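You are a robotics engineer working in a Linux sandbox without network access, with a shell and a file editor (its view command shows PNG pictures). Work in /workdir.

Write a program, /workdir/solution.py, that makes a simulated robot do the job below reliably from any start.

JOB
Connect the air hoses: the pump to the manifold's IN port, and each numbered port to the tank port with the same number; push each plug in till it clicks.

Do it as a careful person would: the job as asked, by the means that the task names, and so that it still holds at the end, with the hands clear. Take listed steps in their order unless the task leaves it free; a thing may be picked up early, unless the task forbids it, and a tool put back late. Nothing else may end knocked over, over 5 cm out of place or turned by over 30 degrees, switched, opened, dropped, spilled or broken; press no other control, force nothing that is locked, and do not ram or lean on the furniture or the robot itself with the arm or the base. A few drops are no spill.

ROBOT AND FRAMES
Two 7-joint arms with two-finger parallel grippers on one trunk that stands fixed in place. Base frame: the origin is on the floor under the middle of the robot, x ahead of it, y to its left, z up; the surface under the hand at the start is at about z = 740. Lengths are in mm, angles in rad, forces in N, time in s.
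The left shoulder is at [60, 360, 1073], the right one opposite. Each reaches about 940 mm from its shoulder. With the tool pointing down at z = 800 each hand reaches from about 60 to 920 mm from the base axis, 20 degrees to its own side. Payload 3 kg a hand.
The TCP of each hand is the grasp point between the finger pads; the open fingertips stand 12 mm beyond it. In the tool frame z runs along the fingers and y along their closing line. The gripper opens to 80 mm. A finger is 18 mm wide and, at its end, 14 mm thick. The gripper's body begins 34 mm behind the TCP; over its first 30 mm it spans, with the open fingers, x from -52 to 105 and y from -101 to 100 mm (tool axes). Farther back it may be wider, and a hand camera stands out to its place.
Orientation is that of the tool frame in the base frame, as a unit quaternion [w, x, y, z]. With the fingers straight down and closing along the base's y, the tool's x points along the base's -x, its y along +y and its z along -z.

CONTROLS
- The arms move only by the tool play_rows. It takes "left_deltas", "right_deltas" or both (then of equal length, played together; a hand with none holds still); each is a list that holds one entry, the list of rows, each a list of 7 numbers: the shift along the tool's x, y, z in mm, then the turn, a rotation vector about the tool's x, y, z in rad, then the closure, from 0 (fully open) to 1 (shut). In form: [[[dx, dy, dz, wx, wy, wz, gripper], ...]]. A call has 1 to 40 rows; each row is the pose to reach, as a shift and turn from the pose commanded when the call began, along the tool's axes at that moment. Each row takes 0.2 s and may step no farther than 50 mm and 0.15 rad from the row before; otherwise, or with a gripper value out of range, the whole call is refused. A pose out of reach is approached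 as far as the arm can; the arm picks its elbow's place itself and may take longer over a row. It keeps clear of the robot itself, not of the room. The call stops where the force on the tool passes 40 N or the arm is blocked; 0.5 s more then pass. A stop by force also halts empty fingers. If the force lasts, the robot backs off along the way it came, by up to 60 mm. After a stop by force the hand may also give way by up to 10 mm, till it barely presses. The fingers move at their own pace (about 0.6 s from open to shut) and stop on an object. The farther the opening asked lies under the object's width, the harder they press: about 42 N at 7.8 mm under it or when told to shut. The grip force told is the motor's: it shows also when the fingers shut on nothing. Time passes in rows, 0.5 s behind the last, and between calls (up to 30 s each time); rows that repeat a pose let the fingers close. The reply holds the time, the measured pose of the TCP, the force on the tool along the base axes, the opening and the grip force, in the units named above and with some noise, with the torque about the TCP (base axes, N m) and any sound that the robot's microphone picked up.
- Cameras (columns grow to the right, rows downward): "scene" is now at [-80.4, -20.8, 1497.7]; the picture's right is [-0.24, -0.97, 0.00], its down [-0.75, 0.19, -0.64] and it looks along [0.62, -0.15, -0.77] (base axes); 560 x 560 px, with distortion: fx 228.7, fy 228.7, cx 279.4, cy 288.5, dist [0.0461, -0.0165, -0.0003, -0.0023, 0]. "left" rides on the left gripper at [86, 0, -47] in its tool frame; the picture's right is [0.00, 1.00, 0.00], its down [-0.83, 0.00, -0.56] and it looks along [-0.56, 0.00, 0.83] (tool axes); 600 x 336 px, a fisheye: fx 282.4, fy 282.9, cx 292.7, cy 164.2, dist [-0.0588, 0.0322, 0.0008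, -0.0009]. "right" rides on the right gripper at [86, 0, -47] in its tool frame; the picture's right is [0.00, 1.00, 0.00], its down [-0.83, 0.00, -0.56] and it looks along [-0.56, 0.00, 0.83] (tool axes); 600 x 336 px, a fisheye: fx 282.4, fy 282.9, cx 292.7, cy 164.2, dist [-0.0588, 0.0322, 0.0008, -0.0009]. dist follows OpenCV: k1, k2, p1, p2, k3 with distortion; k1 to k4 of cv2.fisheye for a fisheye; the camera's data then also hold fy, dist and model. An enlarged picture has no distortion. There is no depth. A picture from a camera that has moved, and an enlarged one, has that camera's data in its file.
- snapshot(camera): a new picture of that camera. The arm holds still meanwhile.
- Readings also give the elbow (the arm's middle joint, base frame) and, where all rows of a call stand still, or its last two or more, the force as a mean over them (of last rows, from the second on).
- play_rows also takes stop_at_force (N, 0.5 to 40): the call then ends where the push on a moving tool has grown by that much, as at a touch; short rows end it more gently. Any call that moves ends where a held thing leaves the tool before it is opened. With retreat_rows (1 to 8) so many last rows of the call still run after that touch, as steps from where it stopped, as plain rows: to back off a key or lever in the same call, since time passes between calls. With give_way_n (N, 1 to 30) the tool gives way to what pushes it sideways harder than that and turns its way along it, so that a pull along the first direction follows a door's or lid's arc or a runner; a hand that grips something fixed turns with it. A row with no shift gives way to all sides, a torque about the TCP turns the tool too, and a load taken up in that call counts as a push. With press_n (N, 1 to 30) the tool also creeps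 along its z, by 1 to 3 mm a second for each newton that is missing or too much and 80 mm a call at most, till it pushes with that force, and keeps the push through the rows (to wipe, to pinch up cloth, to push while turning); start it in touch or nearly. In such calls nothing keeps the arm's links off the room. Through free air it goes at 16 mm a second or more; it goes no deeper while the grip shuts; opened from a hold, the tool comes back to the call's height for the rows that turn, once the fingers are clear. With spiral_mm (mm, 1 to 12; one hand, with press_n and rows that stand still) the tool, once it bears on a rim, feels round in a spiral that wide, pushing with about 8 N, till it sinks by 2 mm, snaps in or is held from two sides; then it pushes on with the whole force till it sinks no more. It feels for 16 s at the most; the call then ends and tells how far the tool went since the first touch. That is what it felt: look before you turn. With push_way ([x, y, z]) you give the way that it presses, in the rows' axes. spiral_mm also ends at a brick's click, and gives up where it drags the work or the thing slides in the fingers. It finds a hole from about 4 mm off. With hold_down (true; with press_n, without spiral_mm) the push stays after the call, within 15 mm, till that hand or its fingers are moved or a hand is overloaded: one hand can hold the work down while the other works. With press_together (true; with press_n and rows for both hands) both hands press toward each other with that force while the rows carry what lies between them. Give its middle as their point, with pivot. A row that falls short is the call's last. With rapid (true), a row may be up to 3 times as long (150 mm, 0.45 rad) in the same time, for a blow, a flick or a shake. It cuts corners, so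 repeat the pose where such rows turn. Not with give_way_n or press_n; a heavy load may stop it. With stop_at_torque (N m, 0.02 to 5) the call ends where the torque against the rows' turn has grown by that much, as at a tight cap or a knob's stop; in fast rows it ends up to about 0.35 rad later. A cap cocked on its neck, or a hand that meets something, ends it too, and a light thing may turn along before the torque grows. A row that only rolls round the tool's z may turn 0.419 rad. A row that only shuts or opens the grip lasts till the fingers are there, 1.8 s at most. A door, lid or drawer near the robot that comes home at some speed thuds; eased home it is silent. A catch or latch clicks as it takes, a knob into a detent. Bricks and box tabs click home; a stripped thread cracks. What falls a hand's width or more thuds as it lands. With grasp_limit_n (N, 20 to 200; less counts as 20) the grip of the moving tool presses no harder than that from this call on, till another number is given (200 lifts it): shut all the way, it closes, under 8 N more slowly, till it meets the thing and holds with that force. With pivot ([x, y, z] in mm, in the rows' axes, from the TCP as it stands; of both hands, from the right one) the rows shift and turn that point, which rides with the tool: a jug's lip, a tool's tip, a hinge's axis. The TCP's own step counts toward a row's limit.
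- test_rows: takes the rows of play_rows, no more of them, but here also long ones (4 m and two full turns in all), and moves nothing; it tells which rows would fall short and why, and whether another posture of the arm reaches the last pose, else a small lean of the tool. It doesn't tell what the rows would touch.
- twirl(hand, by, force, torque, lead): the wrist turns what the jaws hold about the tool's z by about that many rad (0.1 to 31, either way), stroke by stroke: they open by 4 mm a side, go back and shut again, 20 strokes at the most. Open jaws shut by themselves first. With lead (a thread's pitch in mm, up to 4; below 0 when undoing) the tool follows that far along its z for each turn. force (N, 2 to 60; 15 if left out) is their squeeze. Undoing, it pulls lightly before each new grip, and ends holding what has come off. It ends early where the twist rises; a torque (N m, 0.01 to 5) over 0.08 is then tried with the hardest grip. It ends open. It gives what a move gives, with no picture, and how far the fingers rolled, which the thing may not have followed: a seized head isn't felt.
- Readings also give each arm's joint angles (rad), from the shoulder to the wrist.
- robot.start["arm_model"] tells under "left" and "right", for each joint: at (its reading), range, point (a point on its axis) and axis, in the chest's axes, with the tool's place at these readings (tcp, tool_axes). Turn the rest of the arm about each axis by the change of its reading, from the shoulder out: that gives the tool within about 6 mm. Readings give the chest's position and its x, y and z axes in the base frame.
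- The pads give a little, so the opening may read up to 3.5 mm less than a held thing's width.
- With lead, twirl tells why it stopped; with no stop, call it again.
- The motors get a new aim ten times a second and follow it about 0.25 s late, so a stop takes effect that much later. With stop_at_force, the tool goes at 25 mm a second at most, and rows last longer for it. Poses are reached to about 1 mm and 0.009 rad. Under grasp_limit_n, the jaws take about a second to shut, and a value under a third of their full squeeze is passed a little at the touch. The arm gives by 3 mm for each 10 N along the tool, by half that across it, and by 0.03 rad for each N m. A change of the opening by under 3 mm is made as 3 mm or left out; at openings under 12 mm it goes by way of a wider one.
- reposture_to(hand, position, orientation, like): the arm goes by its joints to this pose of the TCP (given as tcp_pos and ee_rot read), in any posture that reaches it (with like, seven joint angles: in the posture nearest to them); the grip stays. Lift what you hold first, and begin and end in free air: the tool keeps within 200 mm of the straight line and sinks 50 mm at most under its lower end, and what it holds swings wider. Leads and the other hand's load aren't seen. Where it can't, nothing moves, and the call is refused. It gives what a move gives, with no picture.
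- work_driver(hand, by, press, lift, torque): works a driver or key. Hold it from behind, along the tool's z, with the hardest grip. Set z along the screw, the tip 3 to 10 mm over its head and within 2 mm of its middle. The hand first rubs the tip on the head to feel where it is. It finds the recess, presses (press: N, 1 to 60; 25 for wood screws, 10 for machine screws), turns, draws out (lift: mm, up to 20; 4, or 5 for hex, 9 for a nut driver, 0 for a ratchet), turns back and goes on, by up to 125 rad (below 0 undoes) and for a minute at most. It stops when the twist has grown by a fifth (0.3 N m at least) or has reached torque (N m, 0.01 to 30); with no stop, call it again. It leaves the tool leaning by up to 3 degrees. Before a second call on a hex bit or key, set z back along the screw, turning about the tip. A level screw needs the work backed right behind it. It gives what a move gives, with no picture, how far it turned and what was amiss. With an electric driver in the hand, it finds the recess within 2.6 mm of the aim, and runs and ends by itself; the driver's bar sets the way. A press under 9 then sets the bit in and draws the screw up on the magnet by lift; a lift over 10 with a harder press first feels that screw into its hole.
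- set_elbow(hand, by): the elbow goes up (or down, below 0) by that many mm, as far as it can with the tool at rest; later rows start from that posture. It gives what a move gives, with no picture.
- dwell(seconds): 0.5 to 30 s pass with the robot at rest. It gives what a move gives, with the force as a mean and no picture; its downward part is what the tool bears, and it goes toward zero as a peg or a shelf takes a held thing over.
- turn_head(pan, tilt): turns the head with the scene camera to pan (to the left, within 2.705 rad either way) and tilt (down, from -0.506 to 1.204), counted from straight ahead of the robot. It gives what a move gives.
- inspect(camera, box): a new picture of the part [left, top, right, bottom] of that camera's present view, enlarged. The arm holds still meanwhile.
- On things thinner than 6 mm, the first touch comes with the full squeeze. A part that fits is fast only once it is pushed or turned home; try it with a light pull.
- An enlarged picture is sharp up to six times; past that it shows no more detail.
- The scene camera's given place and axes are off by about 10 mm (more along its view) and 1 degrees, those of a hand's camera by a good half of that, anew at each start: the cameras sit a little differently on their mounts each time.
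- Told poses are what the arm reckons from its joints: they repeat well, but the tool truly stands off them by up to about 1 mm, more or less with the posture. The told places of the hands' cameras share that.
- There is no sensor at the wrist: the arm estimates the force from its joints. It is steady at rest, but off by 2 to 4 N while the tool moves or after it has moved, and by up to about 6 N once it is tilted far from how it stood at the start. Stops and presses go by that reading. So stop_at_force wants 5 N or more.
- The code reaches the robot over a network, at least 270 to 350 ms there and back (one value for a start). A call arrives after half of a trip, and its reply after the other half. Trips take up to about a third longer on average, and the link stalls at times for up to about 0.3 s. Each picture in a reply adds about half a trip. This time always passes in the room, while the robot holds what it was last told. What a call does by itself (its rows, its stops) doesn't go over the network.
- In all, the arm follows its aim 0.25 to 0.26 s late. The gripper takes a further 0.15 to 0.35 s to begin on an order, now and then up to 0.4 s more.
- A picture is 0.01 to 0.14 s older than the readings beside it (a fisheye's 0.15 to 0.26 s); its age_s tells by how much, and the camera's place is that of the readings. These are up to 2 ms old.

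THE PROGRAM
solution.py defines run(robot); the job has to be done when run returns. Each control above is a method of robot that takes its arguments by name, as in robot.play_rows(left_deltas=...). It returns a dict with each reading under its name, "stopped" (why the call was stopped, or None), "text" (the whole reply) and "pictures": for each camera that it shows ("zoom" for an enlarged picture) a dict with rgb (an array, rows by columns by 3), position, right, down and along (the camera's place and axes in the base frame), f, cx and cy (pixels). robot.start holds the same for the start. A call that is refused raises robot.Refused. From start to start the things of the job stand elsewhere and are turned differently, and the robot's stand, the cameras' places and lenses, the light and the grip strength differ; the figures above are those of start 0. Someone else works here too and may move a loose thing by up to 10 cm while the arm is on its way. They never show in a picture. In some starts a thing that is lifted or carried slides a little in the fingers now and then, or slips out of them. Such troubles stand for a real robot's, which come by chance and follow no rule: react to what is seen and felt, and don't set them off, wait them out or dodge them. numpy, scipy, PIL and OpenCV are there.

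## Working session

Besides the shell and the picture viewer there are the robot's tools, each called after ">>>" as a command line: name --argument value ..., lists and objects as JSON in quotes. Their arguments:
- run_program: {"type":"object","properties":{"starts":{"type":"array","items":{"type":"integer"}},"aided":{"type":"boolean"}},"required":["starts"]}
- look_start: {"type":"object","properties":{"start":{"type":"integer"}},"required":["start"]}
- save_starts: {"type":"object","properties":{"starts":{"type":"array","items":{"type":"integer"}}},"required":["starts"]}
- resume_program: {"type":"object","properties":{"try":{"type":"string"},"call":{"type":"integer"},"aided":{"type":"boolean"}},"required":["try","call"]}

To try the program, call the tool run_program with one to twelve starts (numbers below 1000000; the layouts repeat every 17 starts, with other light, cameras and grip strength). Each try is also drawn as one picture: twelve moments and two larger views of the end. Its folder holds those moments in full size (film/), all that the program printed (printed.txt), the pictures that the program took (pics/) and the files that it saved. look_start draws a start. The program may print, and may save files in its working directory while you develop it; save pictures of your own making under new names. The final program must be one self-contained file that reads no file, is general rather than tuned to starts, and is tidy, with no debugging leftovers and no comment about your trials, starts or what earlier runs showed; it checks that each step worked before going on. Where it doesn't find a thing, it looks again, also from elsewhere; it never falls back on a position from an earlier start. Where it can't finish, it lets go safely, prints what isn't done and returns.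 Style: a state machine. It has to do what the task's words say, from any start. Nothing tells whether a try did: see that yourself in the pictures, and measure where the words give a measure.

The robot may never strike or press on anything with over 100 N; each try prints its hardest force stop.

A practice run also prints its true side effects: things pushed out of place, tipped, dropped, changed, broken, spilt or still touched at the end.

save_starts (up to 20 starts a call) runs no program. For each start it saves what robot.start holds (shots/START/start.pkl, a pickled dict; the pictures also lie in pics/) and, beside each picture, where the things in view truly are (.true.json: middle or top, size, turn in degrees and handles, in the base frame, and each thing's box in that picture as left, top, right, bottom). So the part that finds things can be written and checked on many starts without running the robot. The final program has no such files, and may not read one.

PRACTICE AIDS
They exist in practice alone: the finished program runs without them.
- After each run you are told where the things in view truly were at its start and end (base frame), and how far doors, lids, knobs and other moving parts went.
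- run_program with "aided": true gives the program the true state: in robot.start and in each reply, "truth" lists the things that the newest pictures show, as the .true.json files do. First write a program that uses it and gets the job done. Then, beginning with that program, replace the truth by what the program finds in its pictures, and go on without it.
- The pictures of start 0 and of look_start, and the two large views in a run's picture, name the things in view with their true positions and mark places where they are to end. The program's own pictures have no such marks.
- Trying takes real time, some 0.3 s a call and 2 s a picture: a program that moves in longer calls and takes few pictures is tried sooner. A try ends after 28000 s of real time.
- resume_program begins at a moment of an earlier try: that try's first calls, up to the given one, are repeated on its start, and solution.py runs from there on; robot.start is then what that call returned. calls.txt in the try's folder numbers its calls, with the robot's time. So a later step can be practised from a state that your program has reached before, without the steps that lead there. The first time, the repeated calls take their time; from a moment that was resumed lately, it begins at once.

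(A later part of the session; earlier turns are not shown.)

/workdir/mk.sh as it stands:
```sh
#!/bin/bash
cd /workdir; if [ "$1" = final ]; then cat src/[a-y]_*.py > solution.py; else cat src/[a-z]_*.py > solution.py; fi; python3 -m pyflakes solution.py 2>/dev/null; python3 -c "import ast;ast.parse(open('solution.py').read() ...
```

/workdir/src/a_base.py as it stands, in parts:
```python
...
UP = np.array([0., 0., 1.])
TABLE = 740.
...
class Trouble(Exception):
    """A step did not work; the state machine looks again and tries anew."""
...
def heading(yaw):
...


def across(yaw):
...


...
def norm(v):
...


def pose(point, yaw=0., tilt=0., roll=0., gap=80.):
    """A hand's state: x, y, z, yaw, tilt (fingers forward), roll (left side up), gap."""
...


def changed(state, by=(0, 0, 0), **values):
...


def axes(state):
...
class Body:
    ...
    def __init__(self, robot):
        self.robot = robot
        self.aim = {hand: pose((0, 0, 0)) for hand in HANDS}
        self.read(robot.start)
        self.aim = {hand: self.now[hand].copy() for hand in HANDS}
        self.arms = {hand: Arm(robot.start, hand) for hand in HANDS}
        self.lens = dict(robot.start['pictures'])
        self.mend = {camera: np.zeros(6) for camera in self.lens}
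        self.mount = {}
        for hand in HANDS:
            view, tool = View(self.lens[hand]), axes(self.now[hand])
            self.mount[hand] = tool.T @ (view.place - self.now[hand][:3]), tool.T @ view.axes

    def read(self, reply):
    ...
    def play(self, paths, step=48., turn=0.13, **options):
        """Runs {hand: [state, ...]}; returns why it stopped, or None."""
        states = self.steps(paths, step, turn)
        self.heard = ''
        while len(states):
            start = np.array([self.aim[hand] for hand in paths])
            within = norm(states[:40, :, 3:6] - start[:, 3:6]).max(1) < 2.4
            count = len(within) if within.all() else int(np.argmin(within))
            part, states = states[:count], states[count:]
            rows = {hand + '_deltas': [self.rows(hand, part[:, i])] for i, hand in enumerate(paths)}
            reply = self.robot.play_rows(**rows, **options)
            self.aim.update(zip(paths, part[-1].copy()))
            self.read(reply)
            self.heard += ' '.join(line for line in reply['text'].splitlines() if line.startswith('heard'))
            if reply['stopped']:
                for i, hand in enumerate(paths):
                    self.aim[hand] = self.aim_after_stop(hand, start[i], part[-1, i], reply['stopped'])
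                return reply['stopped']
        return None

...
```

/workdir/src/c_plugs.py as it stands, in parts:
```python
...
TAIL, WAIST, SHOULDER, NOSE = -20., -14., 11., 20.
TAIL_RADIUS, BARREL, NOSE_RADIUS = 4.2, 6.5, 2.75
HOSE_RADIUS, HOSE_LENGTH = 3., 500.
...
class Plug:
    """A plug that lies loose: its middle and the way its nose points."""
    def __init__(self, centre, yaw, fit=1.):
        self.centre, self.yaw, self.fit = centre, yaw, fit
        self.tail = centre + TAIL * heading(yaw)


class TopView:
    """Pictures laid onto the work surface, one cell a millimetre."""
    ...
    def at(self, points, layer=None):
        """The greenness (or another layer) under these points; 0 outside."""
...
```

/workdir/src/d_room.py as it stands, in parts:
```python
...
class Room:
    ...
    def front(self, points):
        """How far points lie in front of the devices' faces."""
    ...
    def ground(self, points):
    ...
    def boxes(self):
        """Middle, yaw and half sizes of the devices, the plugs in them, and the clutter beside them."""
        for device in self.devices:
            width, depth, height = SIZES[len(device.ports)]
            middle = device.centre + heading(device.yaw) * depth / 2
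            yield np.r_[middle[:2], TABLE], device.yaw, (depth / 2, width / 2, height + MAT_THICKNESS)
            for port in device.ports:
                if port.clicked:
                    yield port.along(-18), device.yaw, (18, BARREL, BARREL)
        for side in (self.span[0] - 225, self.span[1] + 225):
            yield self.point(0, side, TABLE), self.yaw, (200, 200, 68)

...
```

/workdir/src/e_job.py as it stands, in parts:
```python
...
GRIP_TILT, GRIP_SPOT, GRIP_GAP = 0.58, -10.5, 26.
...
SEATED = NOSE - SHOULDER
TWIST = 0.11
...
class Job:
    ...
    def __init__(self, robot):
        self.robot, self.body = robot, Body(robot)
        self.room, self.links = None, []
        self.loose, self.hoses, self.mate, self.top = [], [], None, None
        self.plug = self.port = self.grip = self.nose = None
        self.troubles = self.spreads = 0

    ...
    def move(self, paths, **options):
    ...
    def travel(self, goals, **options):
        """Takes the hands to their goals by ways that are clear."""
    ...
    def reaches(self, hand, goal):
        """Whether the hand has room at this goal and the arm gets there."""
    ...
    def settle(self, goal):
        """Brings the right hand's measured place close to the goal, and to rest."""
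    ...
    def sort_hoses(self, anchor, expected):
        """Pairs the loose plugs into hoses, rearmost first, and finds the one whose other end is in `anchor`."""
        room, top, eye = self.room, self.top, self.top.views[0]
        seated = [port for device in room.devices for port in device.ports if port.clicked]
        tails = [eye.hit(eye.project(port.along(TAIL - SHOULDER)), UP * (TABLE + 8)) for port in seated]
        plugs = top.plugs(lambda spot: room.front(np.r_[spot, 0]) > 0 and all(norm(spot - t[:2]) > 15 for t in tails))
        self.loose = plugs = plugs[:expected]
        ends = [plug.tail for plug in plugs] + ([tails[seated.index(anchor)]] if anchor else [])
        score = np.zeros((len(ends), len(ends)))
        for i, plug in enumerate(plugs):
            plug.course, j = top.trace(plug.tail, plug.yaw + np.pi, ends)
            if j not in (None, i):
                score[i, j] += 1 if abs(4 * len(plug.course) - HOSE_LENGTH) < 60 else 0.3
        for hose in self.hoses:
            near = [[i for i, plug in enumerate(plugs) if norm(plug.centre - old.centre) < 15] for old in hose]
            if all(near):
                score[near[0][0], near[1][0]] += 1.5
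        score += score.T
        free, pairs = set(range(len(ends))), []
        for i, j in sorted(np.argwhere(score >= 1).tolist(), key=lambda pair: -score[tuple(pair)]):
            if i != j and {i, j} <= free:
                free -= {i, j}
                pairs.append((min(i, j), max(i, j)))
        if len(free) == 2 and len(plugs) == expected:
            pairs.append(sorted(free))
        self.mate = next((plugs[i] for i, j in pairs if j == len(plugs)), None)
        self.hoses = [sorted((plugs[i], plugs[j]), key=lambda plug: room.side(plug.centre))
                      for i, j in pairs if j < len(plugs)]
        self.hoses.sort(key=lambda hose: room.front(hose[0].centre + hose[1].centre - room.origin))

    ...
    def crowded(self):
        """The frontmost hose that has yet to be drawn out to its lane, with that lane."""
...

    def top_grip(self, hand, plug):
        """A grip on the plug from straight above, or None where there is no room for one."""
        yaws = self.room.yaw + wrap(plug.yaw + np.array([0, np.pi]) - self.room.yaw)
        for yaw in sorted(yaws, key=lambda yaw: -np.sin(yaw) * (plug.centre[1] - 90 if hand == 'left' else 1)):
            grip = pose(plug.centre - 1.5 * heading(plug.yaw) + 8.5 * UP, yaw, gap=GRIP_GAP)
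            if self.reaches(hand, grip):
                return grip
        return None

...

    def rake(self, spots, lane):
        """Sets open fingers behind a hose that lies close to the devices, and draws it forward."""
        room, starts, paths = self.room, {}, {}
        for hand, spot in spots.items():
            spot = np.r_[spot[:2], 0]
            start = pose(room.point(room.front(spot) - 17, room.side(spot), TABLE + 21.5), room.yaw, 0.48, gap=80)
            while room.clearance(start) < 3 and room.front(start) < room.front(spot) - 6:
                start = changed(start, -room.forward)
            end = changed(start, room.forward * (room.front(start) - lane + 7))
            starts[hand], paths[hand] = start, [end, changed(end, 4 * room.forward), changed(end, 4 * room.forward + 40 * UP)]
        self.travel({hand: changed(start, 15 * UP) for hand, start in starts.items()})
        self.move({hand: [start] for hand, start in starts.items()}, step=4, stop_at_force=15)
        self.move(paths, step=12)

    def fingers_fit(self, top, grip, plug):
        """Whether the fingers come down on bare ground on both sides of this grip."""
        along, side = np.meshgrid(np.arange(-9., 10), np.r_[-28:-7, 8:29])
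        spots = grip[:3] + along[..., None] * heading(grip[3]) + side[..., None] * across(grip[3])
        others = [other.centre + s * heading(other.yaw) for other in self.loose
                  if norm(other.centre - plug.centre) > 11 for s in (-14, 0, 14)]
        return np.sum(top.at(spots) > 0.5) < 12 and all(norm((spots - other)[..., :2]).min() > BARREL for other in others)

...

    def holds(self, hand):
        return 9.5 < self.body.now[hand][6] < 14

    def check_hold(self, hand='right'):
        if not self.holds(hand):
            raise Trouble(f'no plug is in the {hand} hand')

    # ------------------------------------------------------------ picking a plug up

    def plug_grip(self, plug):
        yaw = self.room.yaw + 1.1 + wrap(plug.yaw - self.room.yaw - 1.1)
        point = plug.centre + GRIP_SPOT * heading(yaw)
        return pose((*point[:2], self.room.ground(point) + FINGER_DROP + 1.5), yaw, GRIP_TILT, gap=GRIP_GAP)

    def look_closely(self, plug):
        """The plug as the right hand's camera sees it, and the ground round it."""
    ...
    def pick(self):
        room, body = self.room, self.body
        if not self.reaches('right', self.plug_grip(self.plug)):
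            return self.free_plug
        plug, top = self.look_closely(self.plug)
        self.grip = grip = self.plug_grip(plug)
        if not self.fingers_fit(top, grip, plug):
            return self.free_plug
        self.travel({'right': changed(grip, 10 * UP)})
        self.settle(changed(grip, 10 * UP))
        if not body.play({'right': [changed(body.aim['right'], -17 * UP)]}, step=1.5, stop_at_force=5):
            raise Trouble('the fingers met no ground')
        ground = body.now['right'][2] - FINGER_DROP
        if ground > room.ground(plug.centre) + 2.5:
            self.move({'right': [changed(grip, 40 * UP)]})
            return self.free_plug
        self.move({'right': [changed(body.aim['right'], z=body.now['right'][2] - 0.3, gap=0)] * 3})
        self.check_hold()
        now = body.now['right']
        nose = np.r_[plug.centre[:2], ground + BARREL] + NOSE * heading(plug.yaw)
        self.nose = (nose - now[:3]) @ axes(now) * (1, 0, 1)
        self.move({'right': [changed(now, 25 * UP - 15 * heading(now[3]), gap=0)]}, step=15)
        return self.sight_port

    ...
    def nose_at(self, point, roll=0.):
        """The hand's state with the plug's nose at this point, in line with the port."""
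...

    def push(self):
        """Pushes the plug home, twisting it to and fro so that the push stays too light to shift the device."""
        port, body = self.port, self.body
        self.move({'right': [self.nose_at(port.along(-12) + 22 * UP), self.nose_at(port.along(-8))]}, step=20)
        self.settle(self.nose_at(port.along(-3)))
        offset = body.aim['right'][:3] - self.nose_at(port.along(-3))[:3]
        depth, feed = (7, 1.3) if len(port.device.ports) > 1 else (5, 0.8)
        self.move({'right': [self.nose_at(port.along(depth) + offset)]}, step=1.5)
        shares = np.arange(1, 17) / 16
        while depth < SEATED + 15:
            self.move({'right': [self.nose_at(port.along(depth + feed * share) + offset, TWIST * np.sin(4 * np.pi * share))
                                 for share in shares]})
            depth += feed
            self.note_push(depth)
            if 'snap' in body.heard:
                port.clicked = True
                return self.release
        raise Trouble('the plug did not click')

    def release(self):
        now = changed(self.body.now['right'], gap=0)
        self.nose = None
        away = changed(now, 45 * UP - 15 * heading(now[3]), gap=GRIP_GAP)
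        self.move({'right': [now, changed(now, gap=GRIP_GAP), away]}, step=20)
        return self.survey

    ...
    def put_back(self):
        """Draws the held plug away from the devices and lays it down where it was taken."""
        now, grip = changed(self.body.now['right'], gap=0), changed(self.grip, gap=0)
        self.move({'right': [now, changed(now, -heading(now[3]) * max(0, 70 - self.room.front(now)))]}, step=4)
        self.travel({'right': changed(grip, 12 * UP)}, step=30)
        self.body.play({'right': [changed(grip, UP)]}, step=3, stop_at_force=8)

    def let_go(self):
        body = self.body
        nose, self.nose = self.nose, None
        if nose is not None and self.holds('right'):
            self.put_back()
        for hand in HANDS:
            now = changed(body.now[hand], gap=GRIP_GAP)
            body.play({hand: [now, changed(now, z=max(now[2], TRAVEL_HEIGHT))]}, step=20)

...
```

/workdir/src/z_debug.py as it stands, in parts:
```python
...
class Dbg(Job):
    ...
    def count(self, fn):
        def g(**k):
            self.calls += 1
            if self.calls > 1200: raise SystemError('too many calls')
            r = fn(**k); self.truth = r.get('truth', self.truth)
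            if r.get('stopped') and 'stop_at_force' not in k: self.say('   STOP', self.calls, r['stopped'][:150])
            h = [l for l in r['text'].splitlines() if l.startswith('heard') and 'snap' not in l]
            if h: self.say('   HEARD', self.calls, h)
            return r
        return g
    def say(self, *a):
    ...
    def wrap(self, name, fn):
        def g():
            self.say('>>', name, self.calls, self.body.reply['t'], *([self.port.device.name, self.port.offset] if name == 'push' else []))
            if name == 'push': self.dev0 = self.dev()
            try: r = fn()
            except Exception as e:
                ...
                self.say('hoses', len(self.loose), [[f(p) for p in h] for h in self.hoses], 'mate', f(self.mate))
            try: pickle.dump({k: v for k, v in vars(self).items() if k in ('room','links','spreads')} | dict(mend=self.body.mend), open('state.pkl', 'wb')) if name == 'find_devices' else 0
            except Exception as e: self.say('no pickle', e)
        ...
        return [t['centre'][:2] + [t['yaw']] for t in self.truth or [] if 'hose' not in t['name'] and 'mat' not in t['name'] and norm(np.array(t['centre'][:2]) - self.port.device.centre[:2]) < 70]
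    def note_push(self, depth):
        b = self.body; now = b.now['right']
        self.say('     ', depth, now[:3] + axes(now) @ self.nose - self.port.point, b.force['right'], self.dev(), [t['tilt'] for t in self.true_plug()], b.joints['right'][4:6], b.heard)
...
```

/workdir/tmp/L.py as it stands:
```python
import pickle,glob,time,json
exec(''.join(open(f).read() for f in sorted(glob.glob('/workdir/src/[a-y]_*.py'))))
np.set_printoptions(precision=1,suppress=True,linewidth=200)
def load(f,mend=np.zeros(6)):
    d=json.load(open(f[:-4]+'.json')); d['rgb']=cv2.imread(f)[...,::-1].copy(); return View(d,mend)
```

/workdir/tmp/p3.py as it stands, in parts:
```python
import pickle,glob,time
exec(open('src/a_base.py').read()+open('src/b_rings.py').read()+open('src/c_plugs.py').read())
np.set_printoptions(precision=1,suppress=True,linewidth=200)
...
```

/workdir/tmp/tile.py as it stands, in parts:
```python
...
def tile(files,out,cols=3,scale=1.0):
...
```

```bash
cd /workdir && python3 - <<'E'
import re
p='src/e_job.py'; s=open(p).read()
def rep(a,b):
    global s
    assert s.count(a)==1,(s.count(a),a)
    s=s.replace(a,b)

i=s.index("    def top_grip(self, hand, plug):"); j=s.index("    def rake(self")
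s=s[:i]+'''    def top_grip(self, hand, point, yaw):
        """A grip from straight above across something that runs along `yaw`, or None where there is no room."""
        yaws = self.room.yaw + wrap(yaw + np.array([0, np.pi]) - self.room.yaw)
        for yaw in sorted(yaws, key=lambda yaw: -np.sin(yaw) * (point[1] - 90 if hand == 'left' else 1)):
            grip = pose(point, yaw, gap=GRIP_GAP)
            if self.reaches(hand, grip):
                return grip
        return None

    def spread(self):
        """Lays a hose in its lane, or rakes it forward where the hands have no room to take it."""
        room = self.room
        hose, lane = self.crowded()
        self.spreads += 1
        plugs = dict(zip(('right', 'left'), hose))
        grips = {hand: self.top_grip(hand, plug.handle, plug.yaw) for hand, plug in plugs.items()}
        if any(grip is None for grip in grips.values()):
            self.rake({hand: plug.course[min(20, len(plug.course) - 1)] for hand, plug in plugs.items()}, lane)
            return self.survey
        goals, shift = {}, (room.span[0] + 45 - room.side(grips['right'])) * (lane > room.mat_edge)
        for hand, plug in plugs.items():
            turn = wrap(room.yaw + (np.pi / 2 if hand == 'left' else -np.pi / 2) - plug.yaw)
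            goals[hand] = pose(room.point(lane, room.side(grips[hand]) + shift, 0), grips[hand][3] + turn)
        self.carry(grips, goals)
        return self.survey

    def carry(self, grips, goals, width=2 * BARREL):
        """Takes plugs, or a hose, from above and lays them down at their goals."""
        shut = 0 if width > 2 * HOSE_RADIUS else width - 2
        self.travel({hand: changed(grip, 20 * UP) for hand, grip in grips.items()})
        self.move({hand: [grip] for hand, grip in grips.items()}, step=5, stop_at_force=15)
        self.move({hand: [changed(grip, gap=shut)] for hand, grip in grips.items()})
        paths = {}
        for hand, grip in grips.items():
            self.check_hold(hand, width)
            height = grip[2] + self.room.ground(goals[hand]) - self.room.ground(grip) + 1.5
            down = changed(goals[hand], z=height, gap=shut)
            paths[hand] = [changed(grip, 30 * UP, gap=shut), changed(down, 30 * UP), changed(down, 8 * UP), down,
                           changed(down, gap=GRIP_GAP), changed(down, 45 * UP, gap=GRIP_GAP)]
        self.move(paths, step=30)

'''+s[j:]

i=s.index("    def fingers_fit(self"); j=s.index("    # ------------------------------------------------------------ picking a plug up")
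s=s[:i]+'''    def fingers_fit(self, top, point, yaw, plug):
        """Whether the fingers come down on bare ground on both sides of a grip on this plug or its hose."""
        along, side = np.meshgrid(np.arange(-9., 10), np.r_[-28:-7, 8:29])
        spots = point[:3] + along[..., None] * heading(yaw) + side[..., None] * across(yaw)
        others = [other.centre + s * heading(other.yaw) for other in self.loose
                  if norm(other.centre - plug.centre) > 11 for s in (-14, 0, 14)]
        return np.sum(top.at(spots) > 0.5) < 12 and all(norm((spots - other)[..., :2]).min() > BARREL for other in others)

    def bare_spot(self, plug):
        """A plug as it would lie well for picking up: on bare ground, near its place, and within its hose's reach."""
        room, top = self.room, self.top
        fronts, sides = np.arange(110., 410, 10), np.arange(room.span[0] + 20, room.span[1] - 60, 10)
        spots = room.point(fronts[:, None], sides, TABLE).reshape(-1, 3)
        free = top.at(spots, cv2.distanceTransform(np.uint8(top.green < 0.5), cv2.DIST_L2, 3))
        for other in self.loose:
            free = np.minimum(free, norm(spots - other.centre) - NOSE)
        free = np.minimum(free, abs(room.front(spots) - room.mat_edge) + 10)
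        reach = norm(spots - plug.far_end)
        cost = (norm(spots - plug.centre) + 20 * np.clip(50 - free, 0, None)
                + 2 * np.clip(0.6 * HOSE_LENGTH - reach, 0, None) + 50 * np.clip(reach - 0.87 * HOSE_LENGTH, 0, None))
        spot = spots[np.argmin(cost)]
        outward = np.sign(room.side(spot) - room.side(plug.far_end)) or 1
        return Plug(spot, room.yaw + outward * np.pi / 2)

    def free_plug(self):
        """Moves a plug that cannot be picked up where it lies, by its barrel or else by its hose."""
        room, plug = self.room, self.plug
        goal = self.bare_spot(plug)
        holds = [(plug.handle, plug.yaw, 0)]
        for i in range(5, min(len(plug.course) - 2, 60), 4):
            spot, way = np.r_[plug.course[i], 0], plug.course[i - 2] - plug.course[i + 2]
            holds.append((spot + (room.ground(spot) + 13) * UP, np.arctan2(way[1], way[0]), 4 * i - TAIL))
        for point, yaw, behind in holds:
            if not self.fingers_fit(self.top, point, yaw, plug):
                continue
            for hand in ('right', 'left'):
                grip = self.top_grip(hand, point, yaw)
                if grip is None:
                    continue
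                down = pose(goal.centre - behind * heading(goal.yaw) + 20 * UP, grip[3] + wrap(goal.yaw - yaw), gap=GRIP_GAP)
                if self.reaches(hand, down):
                    self.carry({hand: grip}, {hand: down}, 2 * (HOSE_RADIUS if behind else BARREL))
                    return self.survey
        raise Trouble('neither the plug nor its hose can be gripped')

    def holds(self, hand, width=2 * BARREL):
        return width - 3.5 < self.body.now[hand][6] < width + 1

    def check_hold(self, hand='right', width=2 * BARREL):
        if not self.holds(hand, width):
            raise Trouble(f'the {hand} hand has lost its hold')

'''+s[j:]
rep("if not self.fingers_fit(top, grip, plug):","if not self.fingers_fit(top, grip, grip[3], plug):")
rep('''        self.mate = next((plugs[i] for i, j in pairs if j == len(plugs)), None)
''','''        for i, j in pairs:
            plugs[i].far_end = ends[j]
            if j < len(plugs):
                plugs[j].far_end = ends[i]
        self.mate = next((plugs[i] for i, j in pairs if j == len(plugs)), None)
''')

i=s.index("    def push(self):"); j=s.index("    def release(self):")
s=s[:i]+'''    def twist_to(self, depth):
        """Feeds the plug to this depth while twisting it to and fro, which takes the force out of the push."""
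        start, self.depth = self.depth, depth
        self.move({'right': [self.nose_at(self.port.along(start + (depth - start) * share) + self.lag,
                                          TWIST * np.sin(4 * np.pi * share)) for share in np.arange(1, 17) / 16]})

    def push(self):
        """Pushes the plug in till it clicks, so lightly that the device stays where it is."""
        port, body = self.port, self.body
        self.move({'right': [self.nose_at(port.along(-12) + 22 * UP), self.nose_at(port.along(-8))]}, step=20)
        self.settle(self.nose_at(port.along(-3)))
        self.lag = body.aim['right'][:3] - self.nose_at(port.along(-3))[:3]
        self.depth, feed = (7, 1.3) if len(port.device.ports) > 1 else (5, 0.8)
        body.heard = ''
        self.move({'right': [self.nose_at(port.along(self.depth) + self.lag)]}, step=1.5)
        while 'snap' not in body.heard:
            if self.depth > SEATED + 15:
                raise Trouble('the plug did not click')
            self.twist_to(self.depth + feed)
        port.clicked = True
        return self.release

'''+s[j:]
rep('''        self.nose = None
        away''','''        self.nose = self.depth = None
        away''')
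rep('''        now, grip = changed(self.body.now['right'], gap=0), changed(self.grip, gap=0)
''','''        while self.depth is not None and self.depth > -3:
            self.twist_to(self.depth - 3)
        now, grip = changed(self.body.now['right'], gap=0), changed(self.grip, gap=0)
''')
rep('''        nose, self.nose = self.nose, None
        if nose is not None and self.holds('right'):
            self.put_back()
''','''        try:
            if self.nose is not None and self.holds('right'):
                self.put_back()
        finally:
            self.nose = self.depth = None
''')
rep("self.plug = self.port = self.grip = self.nose = None","self.plug = self.port = self.grip = self.nose = self.depth = self.lag = None")
open(p,'w').write(s)

p='src/a_base.py'; s=open(p).read()
rep("        self.heard = ''\n        while len(states)","        while len(states)")
rep("        self.robot = robot\n        self.aim","        self.robot, self.heard = robot, ''\n        self.aim")
open(p,'w').write(s)
p='src/c_plugs.py'; s=open(p).read()
rep("        self.tail = centre + TAIL * heading(yaw)\n","        self.tail = centre + TAIL * heading(yaw)\n        self.handle = centre - 1.5 * heading(yaw) + 8.5 * UP\n        self.course = self.far_end = None\n")
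open(p,'w').write(s)
p='src/d_room.py'; s=open(p).read()
rep("(200, 200, 68)","(180, 200, 68)")
open(p,'w').write(s)
p='src/z_debug.py'; s=open(p).read()
rep("    def note_push(self, depth):\n","    def twist_to(self, depth):\n        super().twist_to(depth)\n")
i=s.index("            try: pickle.dump"); j=s.index("            return r\n        g.__name__")
s=s[:i]+s[j:]
open(p,'w').write(s)
E
./mk.sh
```

```text
(no output)
```

>>> run_program --starts '[3,10]' --aided true

```text
start 3: the program ran to its end; ended at 1140 s after 491 calls; force stops 0; side effects: none; picture: runs/035_start3/film.png
truly, at the start (base frame, mm): green air hose middle [680.0, -131.0, 748.0]; hose plug middle [688.0, 138.0, 751.0], turned -166.0 degrees; hose plug middle [672.0, -400.0, 752.0], turned -34.0 degrees; green air hose middle [639.0, -230.0, 748.0]; hose plug middle [647.0, 39.0, 751.0], turned -166.0 degrees; hose plug middle [631.0, -499.0, 752.0], turned -34.0 degrees; green air hose middle [604.0, -129.0, 748.0]; hose plug middle [612.0, 140.0, 751.0], turned -166.0 degrees; hose plug middle [596.0, -398.0, 751.0], turned -11.0 degrees; green air hose middle [563.0, -228.0, 748.0]; hose plug middle [571.0, 42.0, 751.0], turned -158.0 degrees; hose plug middle [555.0, -497.0, 751.0], turned -11.0 degrees; green air hose middle [528.0, -127.0, 748.0]; hose plug middle [536.0, 143.0, 751.0], turned -157.0 degrees; hose plug middle [520.0, -396.0, 751.0], turned -11.0 degrees; green and red twin tank middle [781.0, 91.0, 822.0], turned -92.0 degrees
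truly, at the end (base frame, mm): green air hose middle [648.0, -69.0, 763.0]; hose plug middle [736.0, 134.0, 787.0], turned 86.0 degrees; hose plug middle [736.0, -274.0, 787.0], turned -142.0 degrees; green air hose middle [600.0, -362.0, 764.0]; hose plug middle [737.0, -232.0, 786.0], turned -1.0 degrees; hose plug middle [715.0, -499.0, 786.0], turned 101.0 degrees; green air hose middle [607.0, -66.0, 763.0]; hose plug middle [734.0, 51.0, 786.0], turned 69.0 degrees; hose plug middle [740.0, -187.0, 786.0], turned 101.0 degrees; green air hose middle [590.0, -365.0, 765.0]; hose plug middle [734.0, -318.0, 786.0], turned -31.0 degrees; hose plug middle [718.0, -416.0, 787.0], turned 99.0 degrees; green air hose middle [608.0, -102.0, 767.0]; hose plug middle [749.0, -56.0, 787.0], turned -90.0 degrees; hose plug middle [741.0, -144.0, 787.0], turned -111.0 degrees; blue and yellow twin tank middle [773.0, -459.0, 822.0], turned -92.0 degrees
push: the plug did not click

start 10: the program ran to its end; ended at 914 s after 415 calls; force stops 0; side effects: none; picture: runs/035_start10/film.png
truly, at the start (base frame, mm): green air hose middle [735.0, -242.0, 748.0]; hose plug middle [736.0, 28.0, 751.0], turned -164.0 degrees; hose plug middle [734.0, -511.0, 752.0], turned -33.0 degrees; green air hose middle [696.0, -341.0, 748.0]; hose plug middle [697.0, -72.0, 751.0], turned -164.0 degrees; hose plug middle [695.0, -611.0, 752.0], turned -33.0 degrees; green air hose middle [659.0, -241.0, 748.0]; hose plug middle [660.0, 28.0, 751.0], turned -164.0 degrees; hose plug middle [658.0, -511.0, 751.0], turned -9.0 degrees; green air hose middle [620.0, -341.0, 748.0]; hose plug middle [621.0, -72.0, 751.0], turned -157.0 degrees; hose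 plug middle [619.0, -610.0, 751.0], turned -10.0 degrees; green air hose middle [583.0, -241.0, 748.0]; hose plug middle [584.0, 28.0, 751.0], turned -155.0 degrees; hose plug middle [582.0, -510.0, 751.0], turned -10.0 degrees; teal t-shirt middle [761.0, 229.0, 774.0], its own corners (two of the hem, then the upper outer ends) [[773.0, 197.0, 752.0], [780.0, 223.0, 745.0], [848.0, 288.0, 745.0], [662.0, 202.0, 746.0]], the middle of its top edge [745.0, 273.0, 746.0], 21% lying open
truly, at the end (base frame, mm): green air hose middle [695.0, -179.0, 763.0]; hose plug middle [781.0, 25.0, 787.0], turned -74.0 degrees; hose plug middle [789.0, -380.0, 787.0], turned -157.0 degrees; green air hose middle [659.0, -474.0, 764.0]; hose plug middle [791.0, -338.0, 786.0], turned -80.0 degrees; hose plug middle [779.0, -608.0, 786.0], turned -159.0 degrees; green air hose middle [657.0, -177.0, 763.0]; hose plug middle [781.0, -58.0, 786.0], turned 77.0 degrees; hose plug middle [793.0, -293.0, 786.0], turned 103.0 degrees; green air hose middle [647.0, -476.0, 764.0]; hose plug middle [788.0, -425.0, 786.0], turned -82.0 degrees; hose plug middle [779.0, -525.0, 786.0], turned 170.0 degrees; green air hose middle [650.0, -218.0, 766.0]; hose plug middle [780.0, -159.0, 787.0], turned -85.0 degrees; hose plug middle [794.0, -250.0, 787.0], turned 130.0 degrees; grey rubber mat middle [727.0, -291.0, 742.0], turned -90.0 degrees
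```

```bash
cd /workdir; for s in 3 10; do echo == $s; awk '/>> survey/{n++} n>=11' runs/035_start$s/log.txt | awk '/>> push/{p=($5=="pump")} !/^      / || p' | cut -c1-200 | head -120; done
```

```text
== 3
>> survey 209 434.5
hoses 6 [[(279, -268, -91), (278, 269, 88)], [(334, -268, -92), (334, 269, 88)], [(388, -267, -92), (389, 270, 88)]] mate None
>> pick 214 439.1
>> sight_port 224 460.2
   hold [ 0.7  0.4 -0.3] 0.65 nose [31.7 -0.6 -8.8] 11.5 true-model [-0.9 -0.7  0.2] 90 [ 0.8  0.7 -0.5  2.1 -0.  -0.1  0.6]
>> push 229 468.3 manifold 44.0
>> release 242 510.2
>> survey 243 512.3
hoses 5 [[(334, -268, -92), (334, 269, 86)], [(388, -267, -92), (389, 270, 88)]] mate (279, 408, 84)
>> pick 248 517.0
>> sight_port 259 538.3
   hold [ 1.  -0.2 -1.2] 0.52 nose [32.  -2.1 -9.6] 11.3 true-model [-0.1  0.4  0.2] 92 [ 1.1  0.9 -0.6  1.8  0.   0.1  0.8]
>> push 264 546.4 left tank -42.0
>> release 274 576.0
>> survey 275 578.1
hoses 4 [[(334, -268, -92), (334, 269, 86)], [(388, -267, -92), (389, 270, 88)]] mate None
>> pick 280 584.1
>> sight_port 292 607.6
   hold [ 1.  -0.  -0.4] 0.62 nose [31.8 -0.9 -8.7] 11.5 true-model [-0.9  0.5 -0.2] 91 [ 0.1  0.6 -0.1  2.3 -0.1 -0.3  0.1]
>> push 297 615.9 right tank 42.0
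>> release 308 652.4
>> survey 309 654.6
hoses 3 [[(388, -267, -92), (389, 270, 88)]] mate (322, 198, 107)
>> pick 313 657.3
>> sight_port 324 679.8
   hold [ 1.5 -0.1 -2.8] 0.56 nose [ 32.1  -1.5 -11.1] 11.5 true-model [-0.2  0.2  1.9] 94 [ 0.1  0.6 -0.1  2.2 -0.1 -0.3  0.1]
>> push 329 688.6 manifold -88.0
>> release 344 741.3
>> survey 345 743.6
hoses 2 [[(388, -267, -92), (389, 270, 88)]] mate None
>> pick 350 748.1
>> sight_port 362 773.3
   hold [ 1.5  0.  -1.4] 0.68 nose [ 32.2   0.2 -10.3] 11.5 true-model [-1.2  0.2  0. ] 90 [ 0.9  0.8 -0.5  2.   0.  -0.1  0.6]
>> push 367 782.5 manifold 88.0
>> release 383 836.5
>> survey 384 838.9
hoses 1 [] mate (428, 360, 130)
>> pick 389 844.1
>> sight_port 401 868.3
   hold [ 1.5  0.1 -1.8] 0.54 nose [ 31.5  -0.7 -10.4] 11.5 true-model [-0.9 -0.2  1.6] 95 [ 0.9  0.8 -0.5  2.   0.  -0.1  0.6]
>> push 406 877.8 pump 0.0
      5.8 [4.  1.1 0.1] [-8.   2.7 -0.6] [[785.0, -52.0, -91.0]] [99] [0.1 0. ] 
      6.6 [4.9 0.8 0.2] [-9.6  2.9 -0.6] [[786.0, -52.0, -91.0]] [100] [0.1 0. ] 
      7.4 [5.9 0.7 0.1] [-8.4  2.  -0.4] [[787.0, -53.0, -91.0]] [99] [0.1 0. ] 
      8.2 [6.6 0.7 0.1] [-8.   2.9 -0.4] [[787.0, -53.0, -90.0]] [100] [0.1 0. ] 
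      9.0 [ 7.4  0.9 -0. ] [-7.9  3.4  0.8] [[788.0, -53.0, -90.0]] [100] [0.1 0. ] 
      9.8 [7.8 0.6 0.1] [-8.2  4.5 -0.4] [[788.0, -53.0, -90.0]] [100] [0.2 0. ] 
      10.6 [9.  0.7 0.4] [-8.   3.5  0.9] [[789.0, -54.0, -90.0]] [100] [0.2 0. ] 
      11.4 [10.   0.   0.4] [-6.5  3.4 -0.1] [[791.0, -54.0, -89.0]] [100] [0.2 0. ] 
      12.2 [10.6  0.3  0.5] [-9.2  2.7 -0.1] [[791.0, -55.0, -89.0]] [100] [0.2 0. ] 
      13.0 [11.6  0.5  0.6] [-9.9  2.6  0.3] [[792.0, -55.0, -89.0]] [100] [0.2 0. ] 
      13.8 [12.2  0.4  0.6] [-8.6  2.9  0.3] [[793.0, -55.0, -89.0]] [100] [0.2 0. ] 
      14.6 [12.6  0.4  0.6] [-7.9  3.4 -0.2] [[793.0, -55.0, -89.0]] [101] [0.2 0. ] 
      15.4 [13.6  0.4  0.5] [-10.4   3.8   0.8] [[794.0, -55.0, -89.0]] [101] [0.2 0. ] 
      16.2 [14.9  0.8  0.5] [-8.6  2.9 -0.4] [[795.0, -55.0, -89.0]] [101] [0.3 0. ] 
      17.0 [15.8 -0.1  0.6] [-7.9  3.5 -1.8] [[796.0, -55.0, -89.0]] [101] [0.3 0.1] 
      17.8 [16.4  0.1  0.6] [-8.8  2.4 -1. ] [[797.0, -55.0, -89.0]] [101] [0.3 0.1] 
      18.6 [17.   0.4  0.1] [-9.   3.3 -0.2] [[798.0, -55.0, -89.0]] [101] [0.3 0.1] 
      19.4 [18.   0.6  0.6] [-8.5  2.2  0.4] [[798.0, -55.0, -89.0]] [101] [0.3 0.1] 
      20.2 [18.7  0.3  0.2] [-8.2  3.3  0. ] [[799.0, -55.0, -90.0]] [101] [0.3 0.1] 
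      21.0 [19.5 -0.5  0.5] [-8.6  2.5 -0.2] [[800.0, -55.0, -89.0]] [101] [0.4 0.1] 
      21.8 [20.6  0.7  0.7] [-7.5  3.3 -0.5] [[801.0, -55.0, -90.0]] [102] [0.4 0.1] 
      22.6 [21.6  0.3  0.8] [-7.5  2.9 -0.9] [[802.0, -55.0, -90.0]] [102] [0.4 0.1] 
      23.4 [22.1  0.3  0.5] [-9.3  2.6  0. ] [[803.0, -55.0, -90.0]] [102] [0.4 0.1] 
      24.2 [23.3  0.2  0.7] [-8.7  1.9  0. ] [[804.0, -56.0, -90.0]] [102] [0.5 0.1] 
!! Trouble('the plug did not click') [728.  -49.7 798.1  -0.    0.6  -0.   11.5] [-8.7  1.9  0. ] [ 1.   1.  -0.5  1.7  0.5  0.1  0.3]
>> recover 435 984.5
      21.2 [21.6 -0.1  1.2] [-2.3  2.4 -0.5] [[804.0, -56.0, -90.0]] [103] [0.5 0.1] 
      18.2 [18.6 -0.1  1.6] [-3.1  2.4 -0.5] [[804.0, -56.0, -90.0]] [102] [0.5 0.1] 
      15.2 [15.9  0.7  1.1] [-2.4  1.6 -0.5] [[804.0, -56.0, -90.0]] [102] [0.5 0.1] 
      12.2 [12.8  0.2  0.6] [-2.5  2.3 -0.3] [[803.0, -56.0, -90.0]] [103] [0.5 0.1] 
      9.2 [9.9 0.1 1.6] [-3.3  1.9 -0.8] [[803.0, -56.0, -90.0]] [103] [0.6 0.1] 
      6.2 [6.5 0.4 1.3] [-2.6  2.5 -0.9] [[803.0, -56.0, -90.0]] [103] [0.6 0.1] 
      3.2 [3.9 1.1 1.5] [-2.2  1.4 -0.6] [[803.0, -56.0, -90.0]] [103] [0.6 0.1] 
      0.2 [ 0.7 -0.2  0.5] [-2.6  2.8  0.2] [[803.0, -56.0, -90.0]] [103] [0.6 0.1] 
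      -2.8 [-2.5  1.   1.2] [-2.3  2.2 -1.4] [[803.0, -56.0, -90.0]] [103] [0.6 0.1] 
      -5.8 [-4.9  0.8  0.6] [-3.8  2.1  0.4] [[803.0, -56.0, -90.0]] [102] [0.7 0.1] 
>> survey 450 1040.5
hoses 1 [] mate (430, 359, 133)
>> pick 455 1050.0
>> sight_port 467 1074.6
   hold [ 1.   0.2 -0.8] 0.56 nose [31.4  0.5 -9.8] 11.5 true-model [ 0.9 -0.5 -0.1] 92 [ 0.8  0.8 -0.4  1.9  0.1 -0.   0.4]
>> push 472 1088.8 pump 0.0
      5.8 [3.9 0.1 0.3] [-9.2  1.3 -1. ] [[804.0, -56.0, -90.0]] [89] [0.2 0. ] 
      6.6 [4.5 0.3 0.2] [-8.4  1.4  0.8] [[804.0, -56.0, -90.0]] [89] [0.2 0. ] 
      7.4 [5.6 0.1 0.1] [-7.7  1.2  1.1] [[805.0, -56.0, -89.0]] [89] [0.2 0. ] 
      8.2 [6.1 0.1 0.1] [-7.7  0.8  1.8] [[805.0, -56.0, -89.0]] [89] [0.2 0. ] 
      9.0 [7.3 0.2 0.2] [-9.5  0.6  0.1] [[805.0, -56.0, -89.0]] [90] [0.2 0. ] 
      9.8 [8.4 0.2 0.1] [-9.7  0.3  1.2] [[806.0, -56.0, -89.0]] [90] [0.2 0. ] 
      10.6 [9.4 0.1 0.2] [-9.2  0.9 -0.4] [[806.0, -56.0, -89.0]] [90] [0.2 0.1] 
      11.4 [10.3  0.2  0.3] [-7.8  0.9  0. ] [[806.0, -56.0, -89.0]] [90] [0.2 0. ] heard: snap
>> release 485 1130.6
>> survey 486 1132.7
hoses 1 [] mate (430, 359, 133)
== 10
>> survey 235 493.4
hoses 5 [[(331, -271, -89), (335, 268, 88)], [(385, -271, -90), (389, 267, 90)]] mate (278, 404, 84)
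>> pick 239 496.2
>> sight_port 251 519.4
   hold [0.3 0.1 0.7] 0.7 nose [30.6 -0.7 -7.5] 11.5 true-model [-0.2  0.8 -0.1] 91 [ 0.8  0.8 -0.4  1.8  0.   0.   0.5]
>> push 256 527.6 left tank -42.0
>> release 268 565.4
>> survey 269 567.7
hoses 4 [[(331, -271, -89), (335, 268, 88)], [(385, -271, -90), (389, 267, 90)]] mate None
>> pick 274 573.0
>> sight_port 286 596.5
   hold [ 1.5 -0.4  1.3] 0.55 nose [32.6 -0.4 -7.4] 11.5 true-model [-0.4 -0.6 -1.1] 90 [-0.4  0.7  0.2  2.   0.  -0.1 -0.3]
>> push 291 604.8 right tank 42.0
>> release 302 638.8
>> survey 303 640.9
hoses 3 [[(385, -271, -90), (389, 267, 90)]] mate (324, 197, 111)
>> pick 308 645.5
>> sight_port 318 667.4
   hold [ 0.  -0.3  1.1] 0.73 nose [30.5 -0.2 -6.9] 11.5 true-model [-0.5  0.2 -0.4] 91 [-0.4  0.7  0.2  2.  -0.  -0.1 -0.3]
>> push 323 676.1 manifold -88.0
>> release 336 721.1
>> survey 337 723.4
hoses 2 [[(385, -271, -90), (389, 267, 90)]] mate None
>> pick 341 726.3
>> sight_port 351 747.2
   hold [1.  0.2 1.5] 0.64 nose [31.1  1.2 -7.3] 11.5 true-model [ 0.4  0.3 -0.2] 90 [ 0.5  0.8 -0.2  1.9 -0.  -0.1  0.3]
>> push 356 756.1 manifold 88.0
>> release 373 814.3
>> survey 374 816.3
hoses 1 [] mate (428, 359, 130)
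>> pick 378 819.4
>> sight_port 388 841.8
   hold [ 0.8 -0.1  2.1] 0.64 nose [32.2  0.  -7.4] 11.5 true-model [ 0.1  0.5 -0.3] 90 [ 0.5  0.7 -0.3  2.   0.1 -0.1  0.3]
>> push 393 851.2 pump 0.0
      5.8 [4.8 0.  0.1] [-1.5 -1.4 -0.6] [[834.0, -159.0, -91.0]] [90] [ 0.1 -0. ] 
      6.6 [ 5.8  0.4 -0. ] [-2.8 -0.6 -1. ] [[834.0, -159.0, -91.0]] [90] [ 0.1 -0. ] 
      7.4 [ 6.2  0.5 -0.1] [-5.  -1.1 -1.3] [[834.0, -159.0, -91.0]] [90] [ 0.1 -0. ] 
      8.2 [6.8 0.6 0.1] [-6.4  0.2 -0.9] [[835.0, -159.0, -91.0]] [90] [ 0.1 -0. ] 
      9.0 [ 7.3  0.3 -0.1] [-7.2 -0.9 -1.6] [[835.0, -159.0, -91.0]] [90] [ 0.1 -0. ] 
      9.8 [ 8.1  0.4 -0.1] [-5.3 -1.3 -1.8] [[835.0, -159.0, -91.0]] [91] [ 0.1 -0. ] 
      10.6 [ 8.7  0.5 -0. ] [-7.   0.3 -2.2] [[835.0, -159.0, -91.0]] [90] [ 0.1 -0. ] 
      11.4 [ 9.5  0.6 -0.1] [-6.9  2.6 -2.7] [[836.0, -159.0, -91.0]] [90] [ 0.1 -0. ] 
      12.2 [10.7  1.   0.2] [-6.  -0.8 -3.4] [[836.0, -159.0, -91.0]] [91] [ 0.2 -0. ] 
      13.0 [11.9  1.  -0.1] [-6.3 -0.6 -1.7] [[836.0, -159.0, -91.0]] [91] [ 0.2 -0. ] 
      13.8 [12.8  0.8 -0.1] [-6.  -1.7 -4.4] [[837.0, -159.0, -91.0]] [91] [ 0.2 -0. ] heard: snap
>> release 409 905.0
>> survey 410 907.2
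hoses 1 [] mate (428, 359, 130)
```

View /workdir/runs/035_start3/film.png

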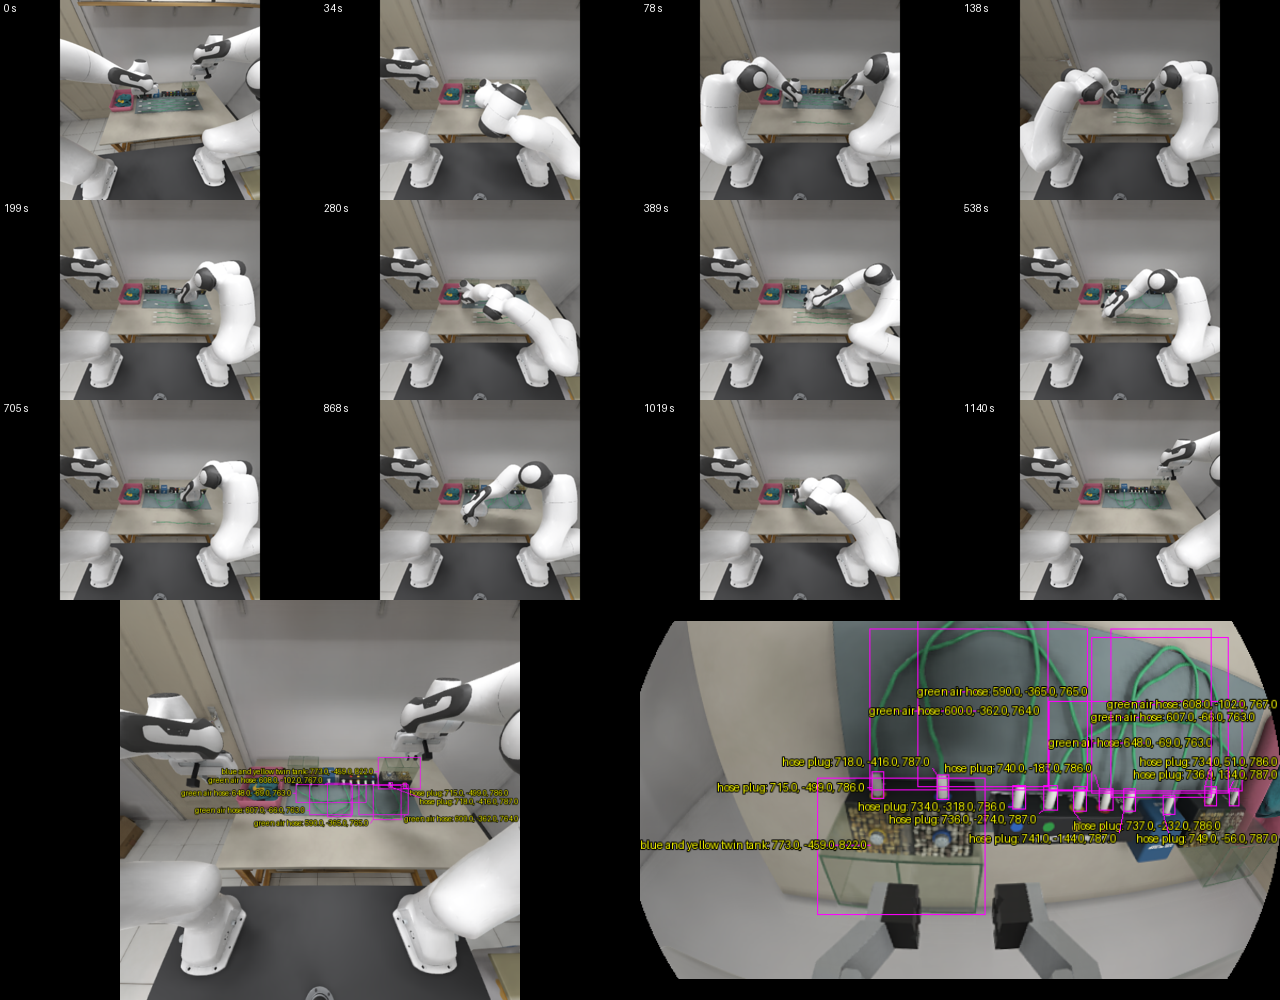

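```bash
cd /workdir && for r in runs/03[3-5]_*; do echo $r $(grep "hold" $r/log.txt | sed -E 's/.*true-model (\[[^]]*\]) ([0-9]+).*/\2/' | tr '\n' ' ') "|" $(awk '/>> push/{if(l)printf "%s ", l; l=""} /^      /{match($0,/\] \[[0-9]+\] /); l=$1":"substr($0,RSTART+3,RLENGTH-5)} END{print l}' $r/log.txt); done; grep -n "inspect" runs/035_start3/calls.txt | sed -n '1,3p;100,130p' | cut -c1-150; ls runs/035_start3/pics | wc -l
```

```text
runs/033_start0 |
runs/034_start10 91 91 90 91 90 | 13.5:91 16.1:88 13.5:92 13.5:91 13.5:92
runs/034_start3 90 92 91 90 90 | 16.1:92 16.1:89 13.5:91 12.2:92 14.8:92
runs/035_start10 90 91 90 90 91 91 90 91 90 90 | 12.2:91 14.8:89 13.5:91 16.1:93 13.5:88 16.1:91 14.8:94 18.7:92 22.6:92 13.8:91
runs/035_start3 90 90 90 90 90 92 91 94 90 95 92 | 13.5:92 16.1:91 13.5:92 12.2:92 17.4:94 13.5:91 16.1:93 21.3:90 21.3:93 -5.8:102 11.4:90
4:4 5.4 s inspect
5:5 5.9 s inspect
6:6 6.5 s inspect
200
```

```bash
cd /workdir && python3 - <<'E'
exec(open('tmp/L.py').read())
import sys; sys.path.insert(0,'tmp')
from tile import tile
import re
for run in ('035_start3',):
    calls=[int(l.split()[2]) for l in open(f'runs/{run}/log.txt') if l.startswith('>> push')]
    zs=sorted(glob.glob(f'runs/{run}/pics/*_zoom.png'))
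    out=[]
    for f in zs:
        v=load(f)
        if abs(v.axes[2,2])<0.3 and v.focal[0]>1200: out.append(f)
    print(len(calls),len(out),out)
    tile(out[-12:],'tmp/a.png',4,0.65)
E
awk '/>> push/{n++} n>=8 && n<=9 && /^      /' runs/035_start3/log.txt | cut -c1-120; awk '/>> push/{n++} n>=9 && n<=9 && /^      /' runs/035_start10/log.txt | cut -c1-120
```

```text
11 0 []
      8.3 [ 6.5 -0.4 -1.4] [-6.3  2.8 -2.4] [[772.0, -232.0, -92.0]] [90] [ 0.1 -0.3] 
      9.6 [ 7.6 -0.5 -1.3] [-7.3  1.4 -3.9] [[773.0, -232.0, -92.0]] [90] [ 0.1 -0.2] 
      10.9 [ 8.4 -0.9 -1.2] [-9.8  1.9 -0.3] [[773.0, -232.0, -92.0]] [89] [ 0.1 -0.2] 
      12.2 [10.3 -1.4 -1.2] [-7.8  2.6 -0.4] [[774.0, -232.0, -91.0]] [89] [ 0.1 -0.2] 
      13.5 [11.1 -1.4 -0.9] [-7.2 -0.4 -0.8] [[774.0, -232.0, -91.0]] [89] [ 0.1 -0.2] 
      14.8 [12.3 -1.4 -0.7] [-11.7   0.5  -0.6] [[775.0, -232.0, -91.0]] [89] [ 0.1 -0.2] 
      16.1 [14.  -1.7 -1. ] [-10.4   2.   -0.8] [[776.0, -232.0, -91.0]] [89] [ 0.1 -0.2] 
      17.4 [15.3 -1.9 -0.8] [-8.1  1.6 -0.2] [[776.0, -232.0, -90.0]] [89] [ 0.1 -0.2] 
      18.7 [16.3 -2.1 -0.7] [-10.2   0.4  -0.2] [[776.0, -232.0, -90.0]] [90] [ 0.1 -0.2] 
      20.0 [18.  -1.9 -0.8] [-6.8  0.5 -0.7] [[777.0, -232.0, -90.0]] [90] [ 0.1 -0.2] 
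      21.3 [19.3 -2.2 -0.9] [-9.8 -0.1  0.1] [[778.0, -232.0, -90.0]] [90] [ 0.1 -0.2] heard: snap
      8.3 [ 6.2  0.2 -0.2] [-7.8  4.9  1.5] [] [90] [ 0.  -0.1] 
      9.6 [ 7.2  0.3 -0.9] [-11.    1.4  -0.4] [] [91] [ 0.  -0.1] 
      10.9 [ 8.7  0.3 -1.2] [-11.    2.   -0.1] [] [91] [ 0.1 -0.1] 
      12.2 [10.5  0.5 -1.1] [-10.3   2.    0.7] [] [91] [ 0.1 -0.1] 
      13.5 [11.9  0.3 -0.8] [-9.1  2.4  2.2] [] [93] [ 0.1 -0.1] 
      14.8 [12.8  0.9 -0.7] [-11.2   4.2  -0.1] [] [93] [ 0.1 -0.1] 
      16.1 [14.5  0.7 -0.7] [-6.4  6.4 -0.1] [] [93] [ 0.1 -0.1] 
      17.4 [16.   0.9 -1. ] [-8.   4.8 -2.6] [] [93] [ 0.2 -0.1] 
      18.7 [16.8  0.6 -0.9] [-8.3  3.1  0.1] [] [93] [ 0.2 -0.1] 
      20.0 [18.   0.5 -0.6] [-7.8  2.3 -0.5] [] [93] [ 0.2 -0.1] 
      21.3 [19.5  0.8 -0.5] [-8.1  4.8  0.5] [] [93] [ 0.2 -0.1] heard: snap
      8.3 [ 5.7  0.2 -0.8] [-7.6 -0.1 -1. ] [] [91] [-0.  -0.1] 
      9.6 [ 7.4  0.2 -0.9] [-8.7 -2.1 -2.6] [] [92] [-0.  -0.1] 
      10.9 [ 9.6  0.8 -1. ] [-6.4 -0.5 -2.6] [] [92] [-0.  -0.1] 
      12.2 [10.7  0.8 -1.1] [-7.1 -1.6 -3.8] [] [92] [ 0.  -0.1] 
      13.5 [11.2  1.1 -1.1] [-8.3 -2.1 -3.4] [] [93] [ 0.  -0.1] 
      14.8 [12.9  1.3 -1.3] [-5.6 -0.3 -3.1] [] [93] [ 0.  -0.1] 
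      16.1 [14.1  1.3 -1.2] [-6.2 -0.9 -3.4] [] [93] [ 0.  -0.1] 
      17.4 [15.3  1.6 -1. ] [-7.3  0.8 -1.3] [] [93] [ 0.1 -0.1] 
      18.7 [16.6  1.4 -0.9] [-3.8  0.1 -3.5] [] [92] [ 0.1 -0.1] 
      20.0 [18.2  1.5 -0.7] [-5.2 -0.3 -2.2] [] [92] [ 0.1 -0.1] 
      21.3 [19.4  2.  -0.4] [-5.8  2.  -2.1] [] [92] [ 0.1 -0.1] 
      22.6 [20.6  1.9 -0.6] [-6.1  1.  -1. ] [] [92] [ 0.1 -0.1] heard: snapTraceback (most recent call last):
  File "<stdin>", line 13, in <module>
  File "/workdir/tmp/tile.py", line 12, in tile
    W=max(r.shape[1] for r in rows)
ValueError: max() iterable argument is empty
```

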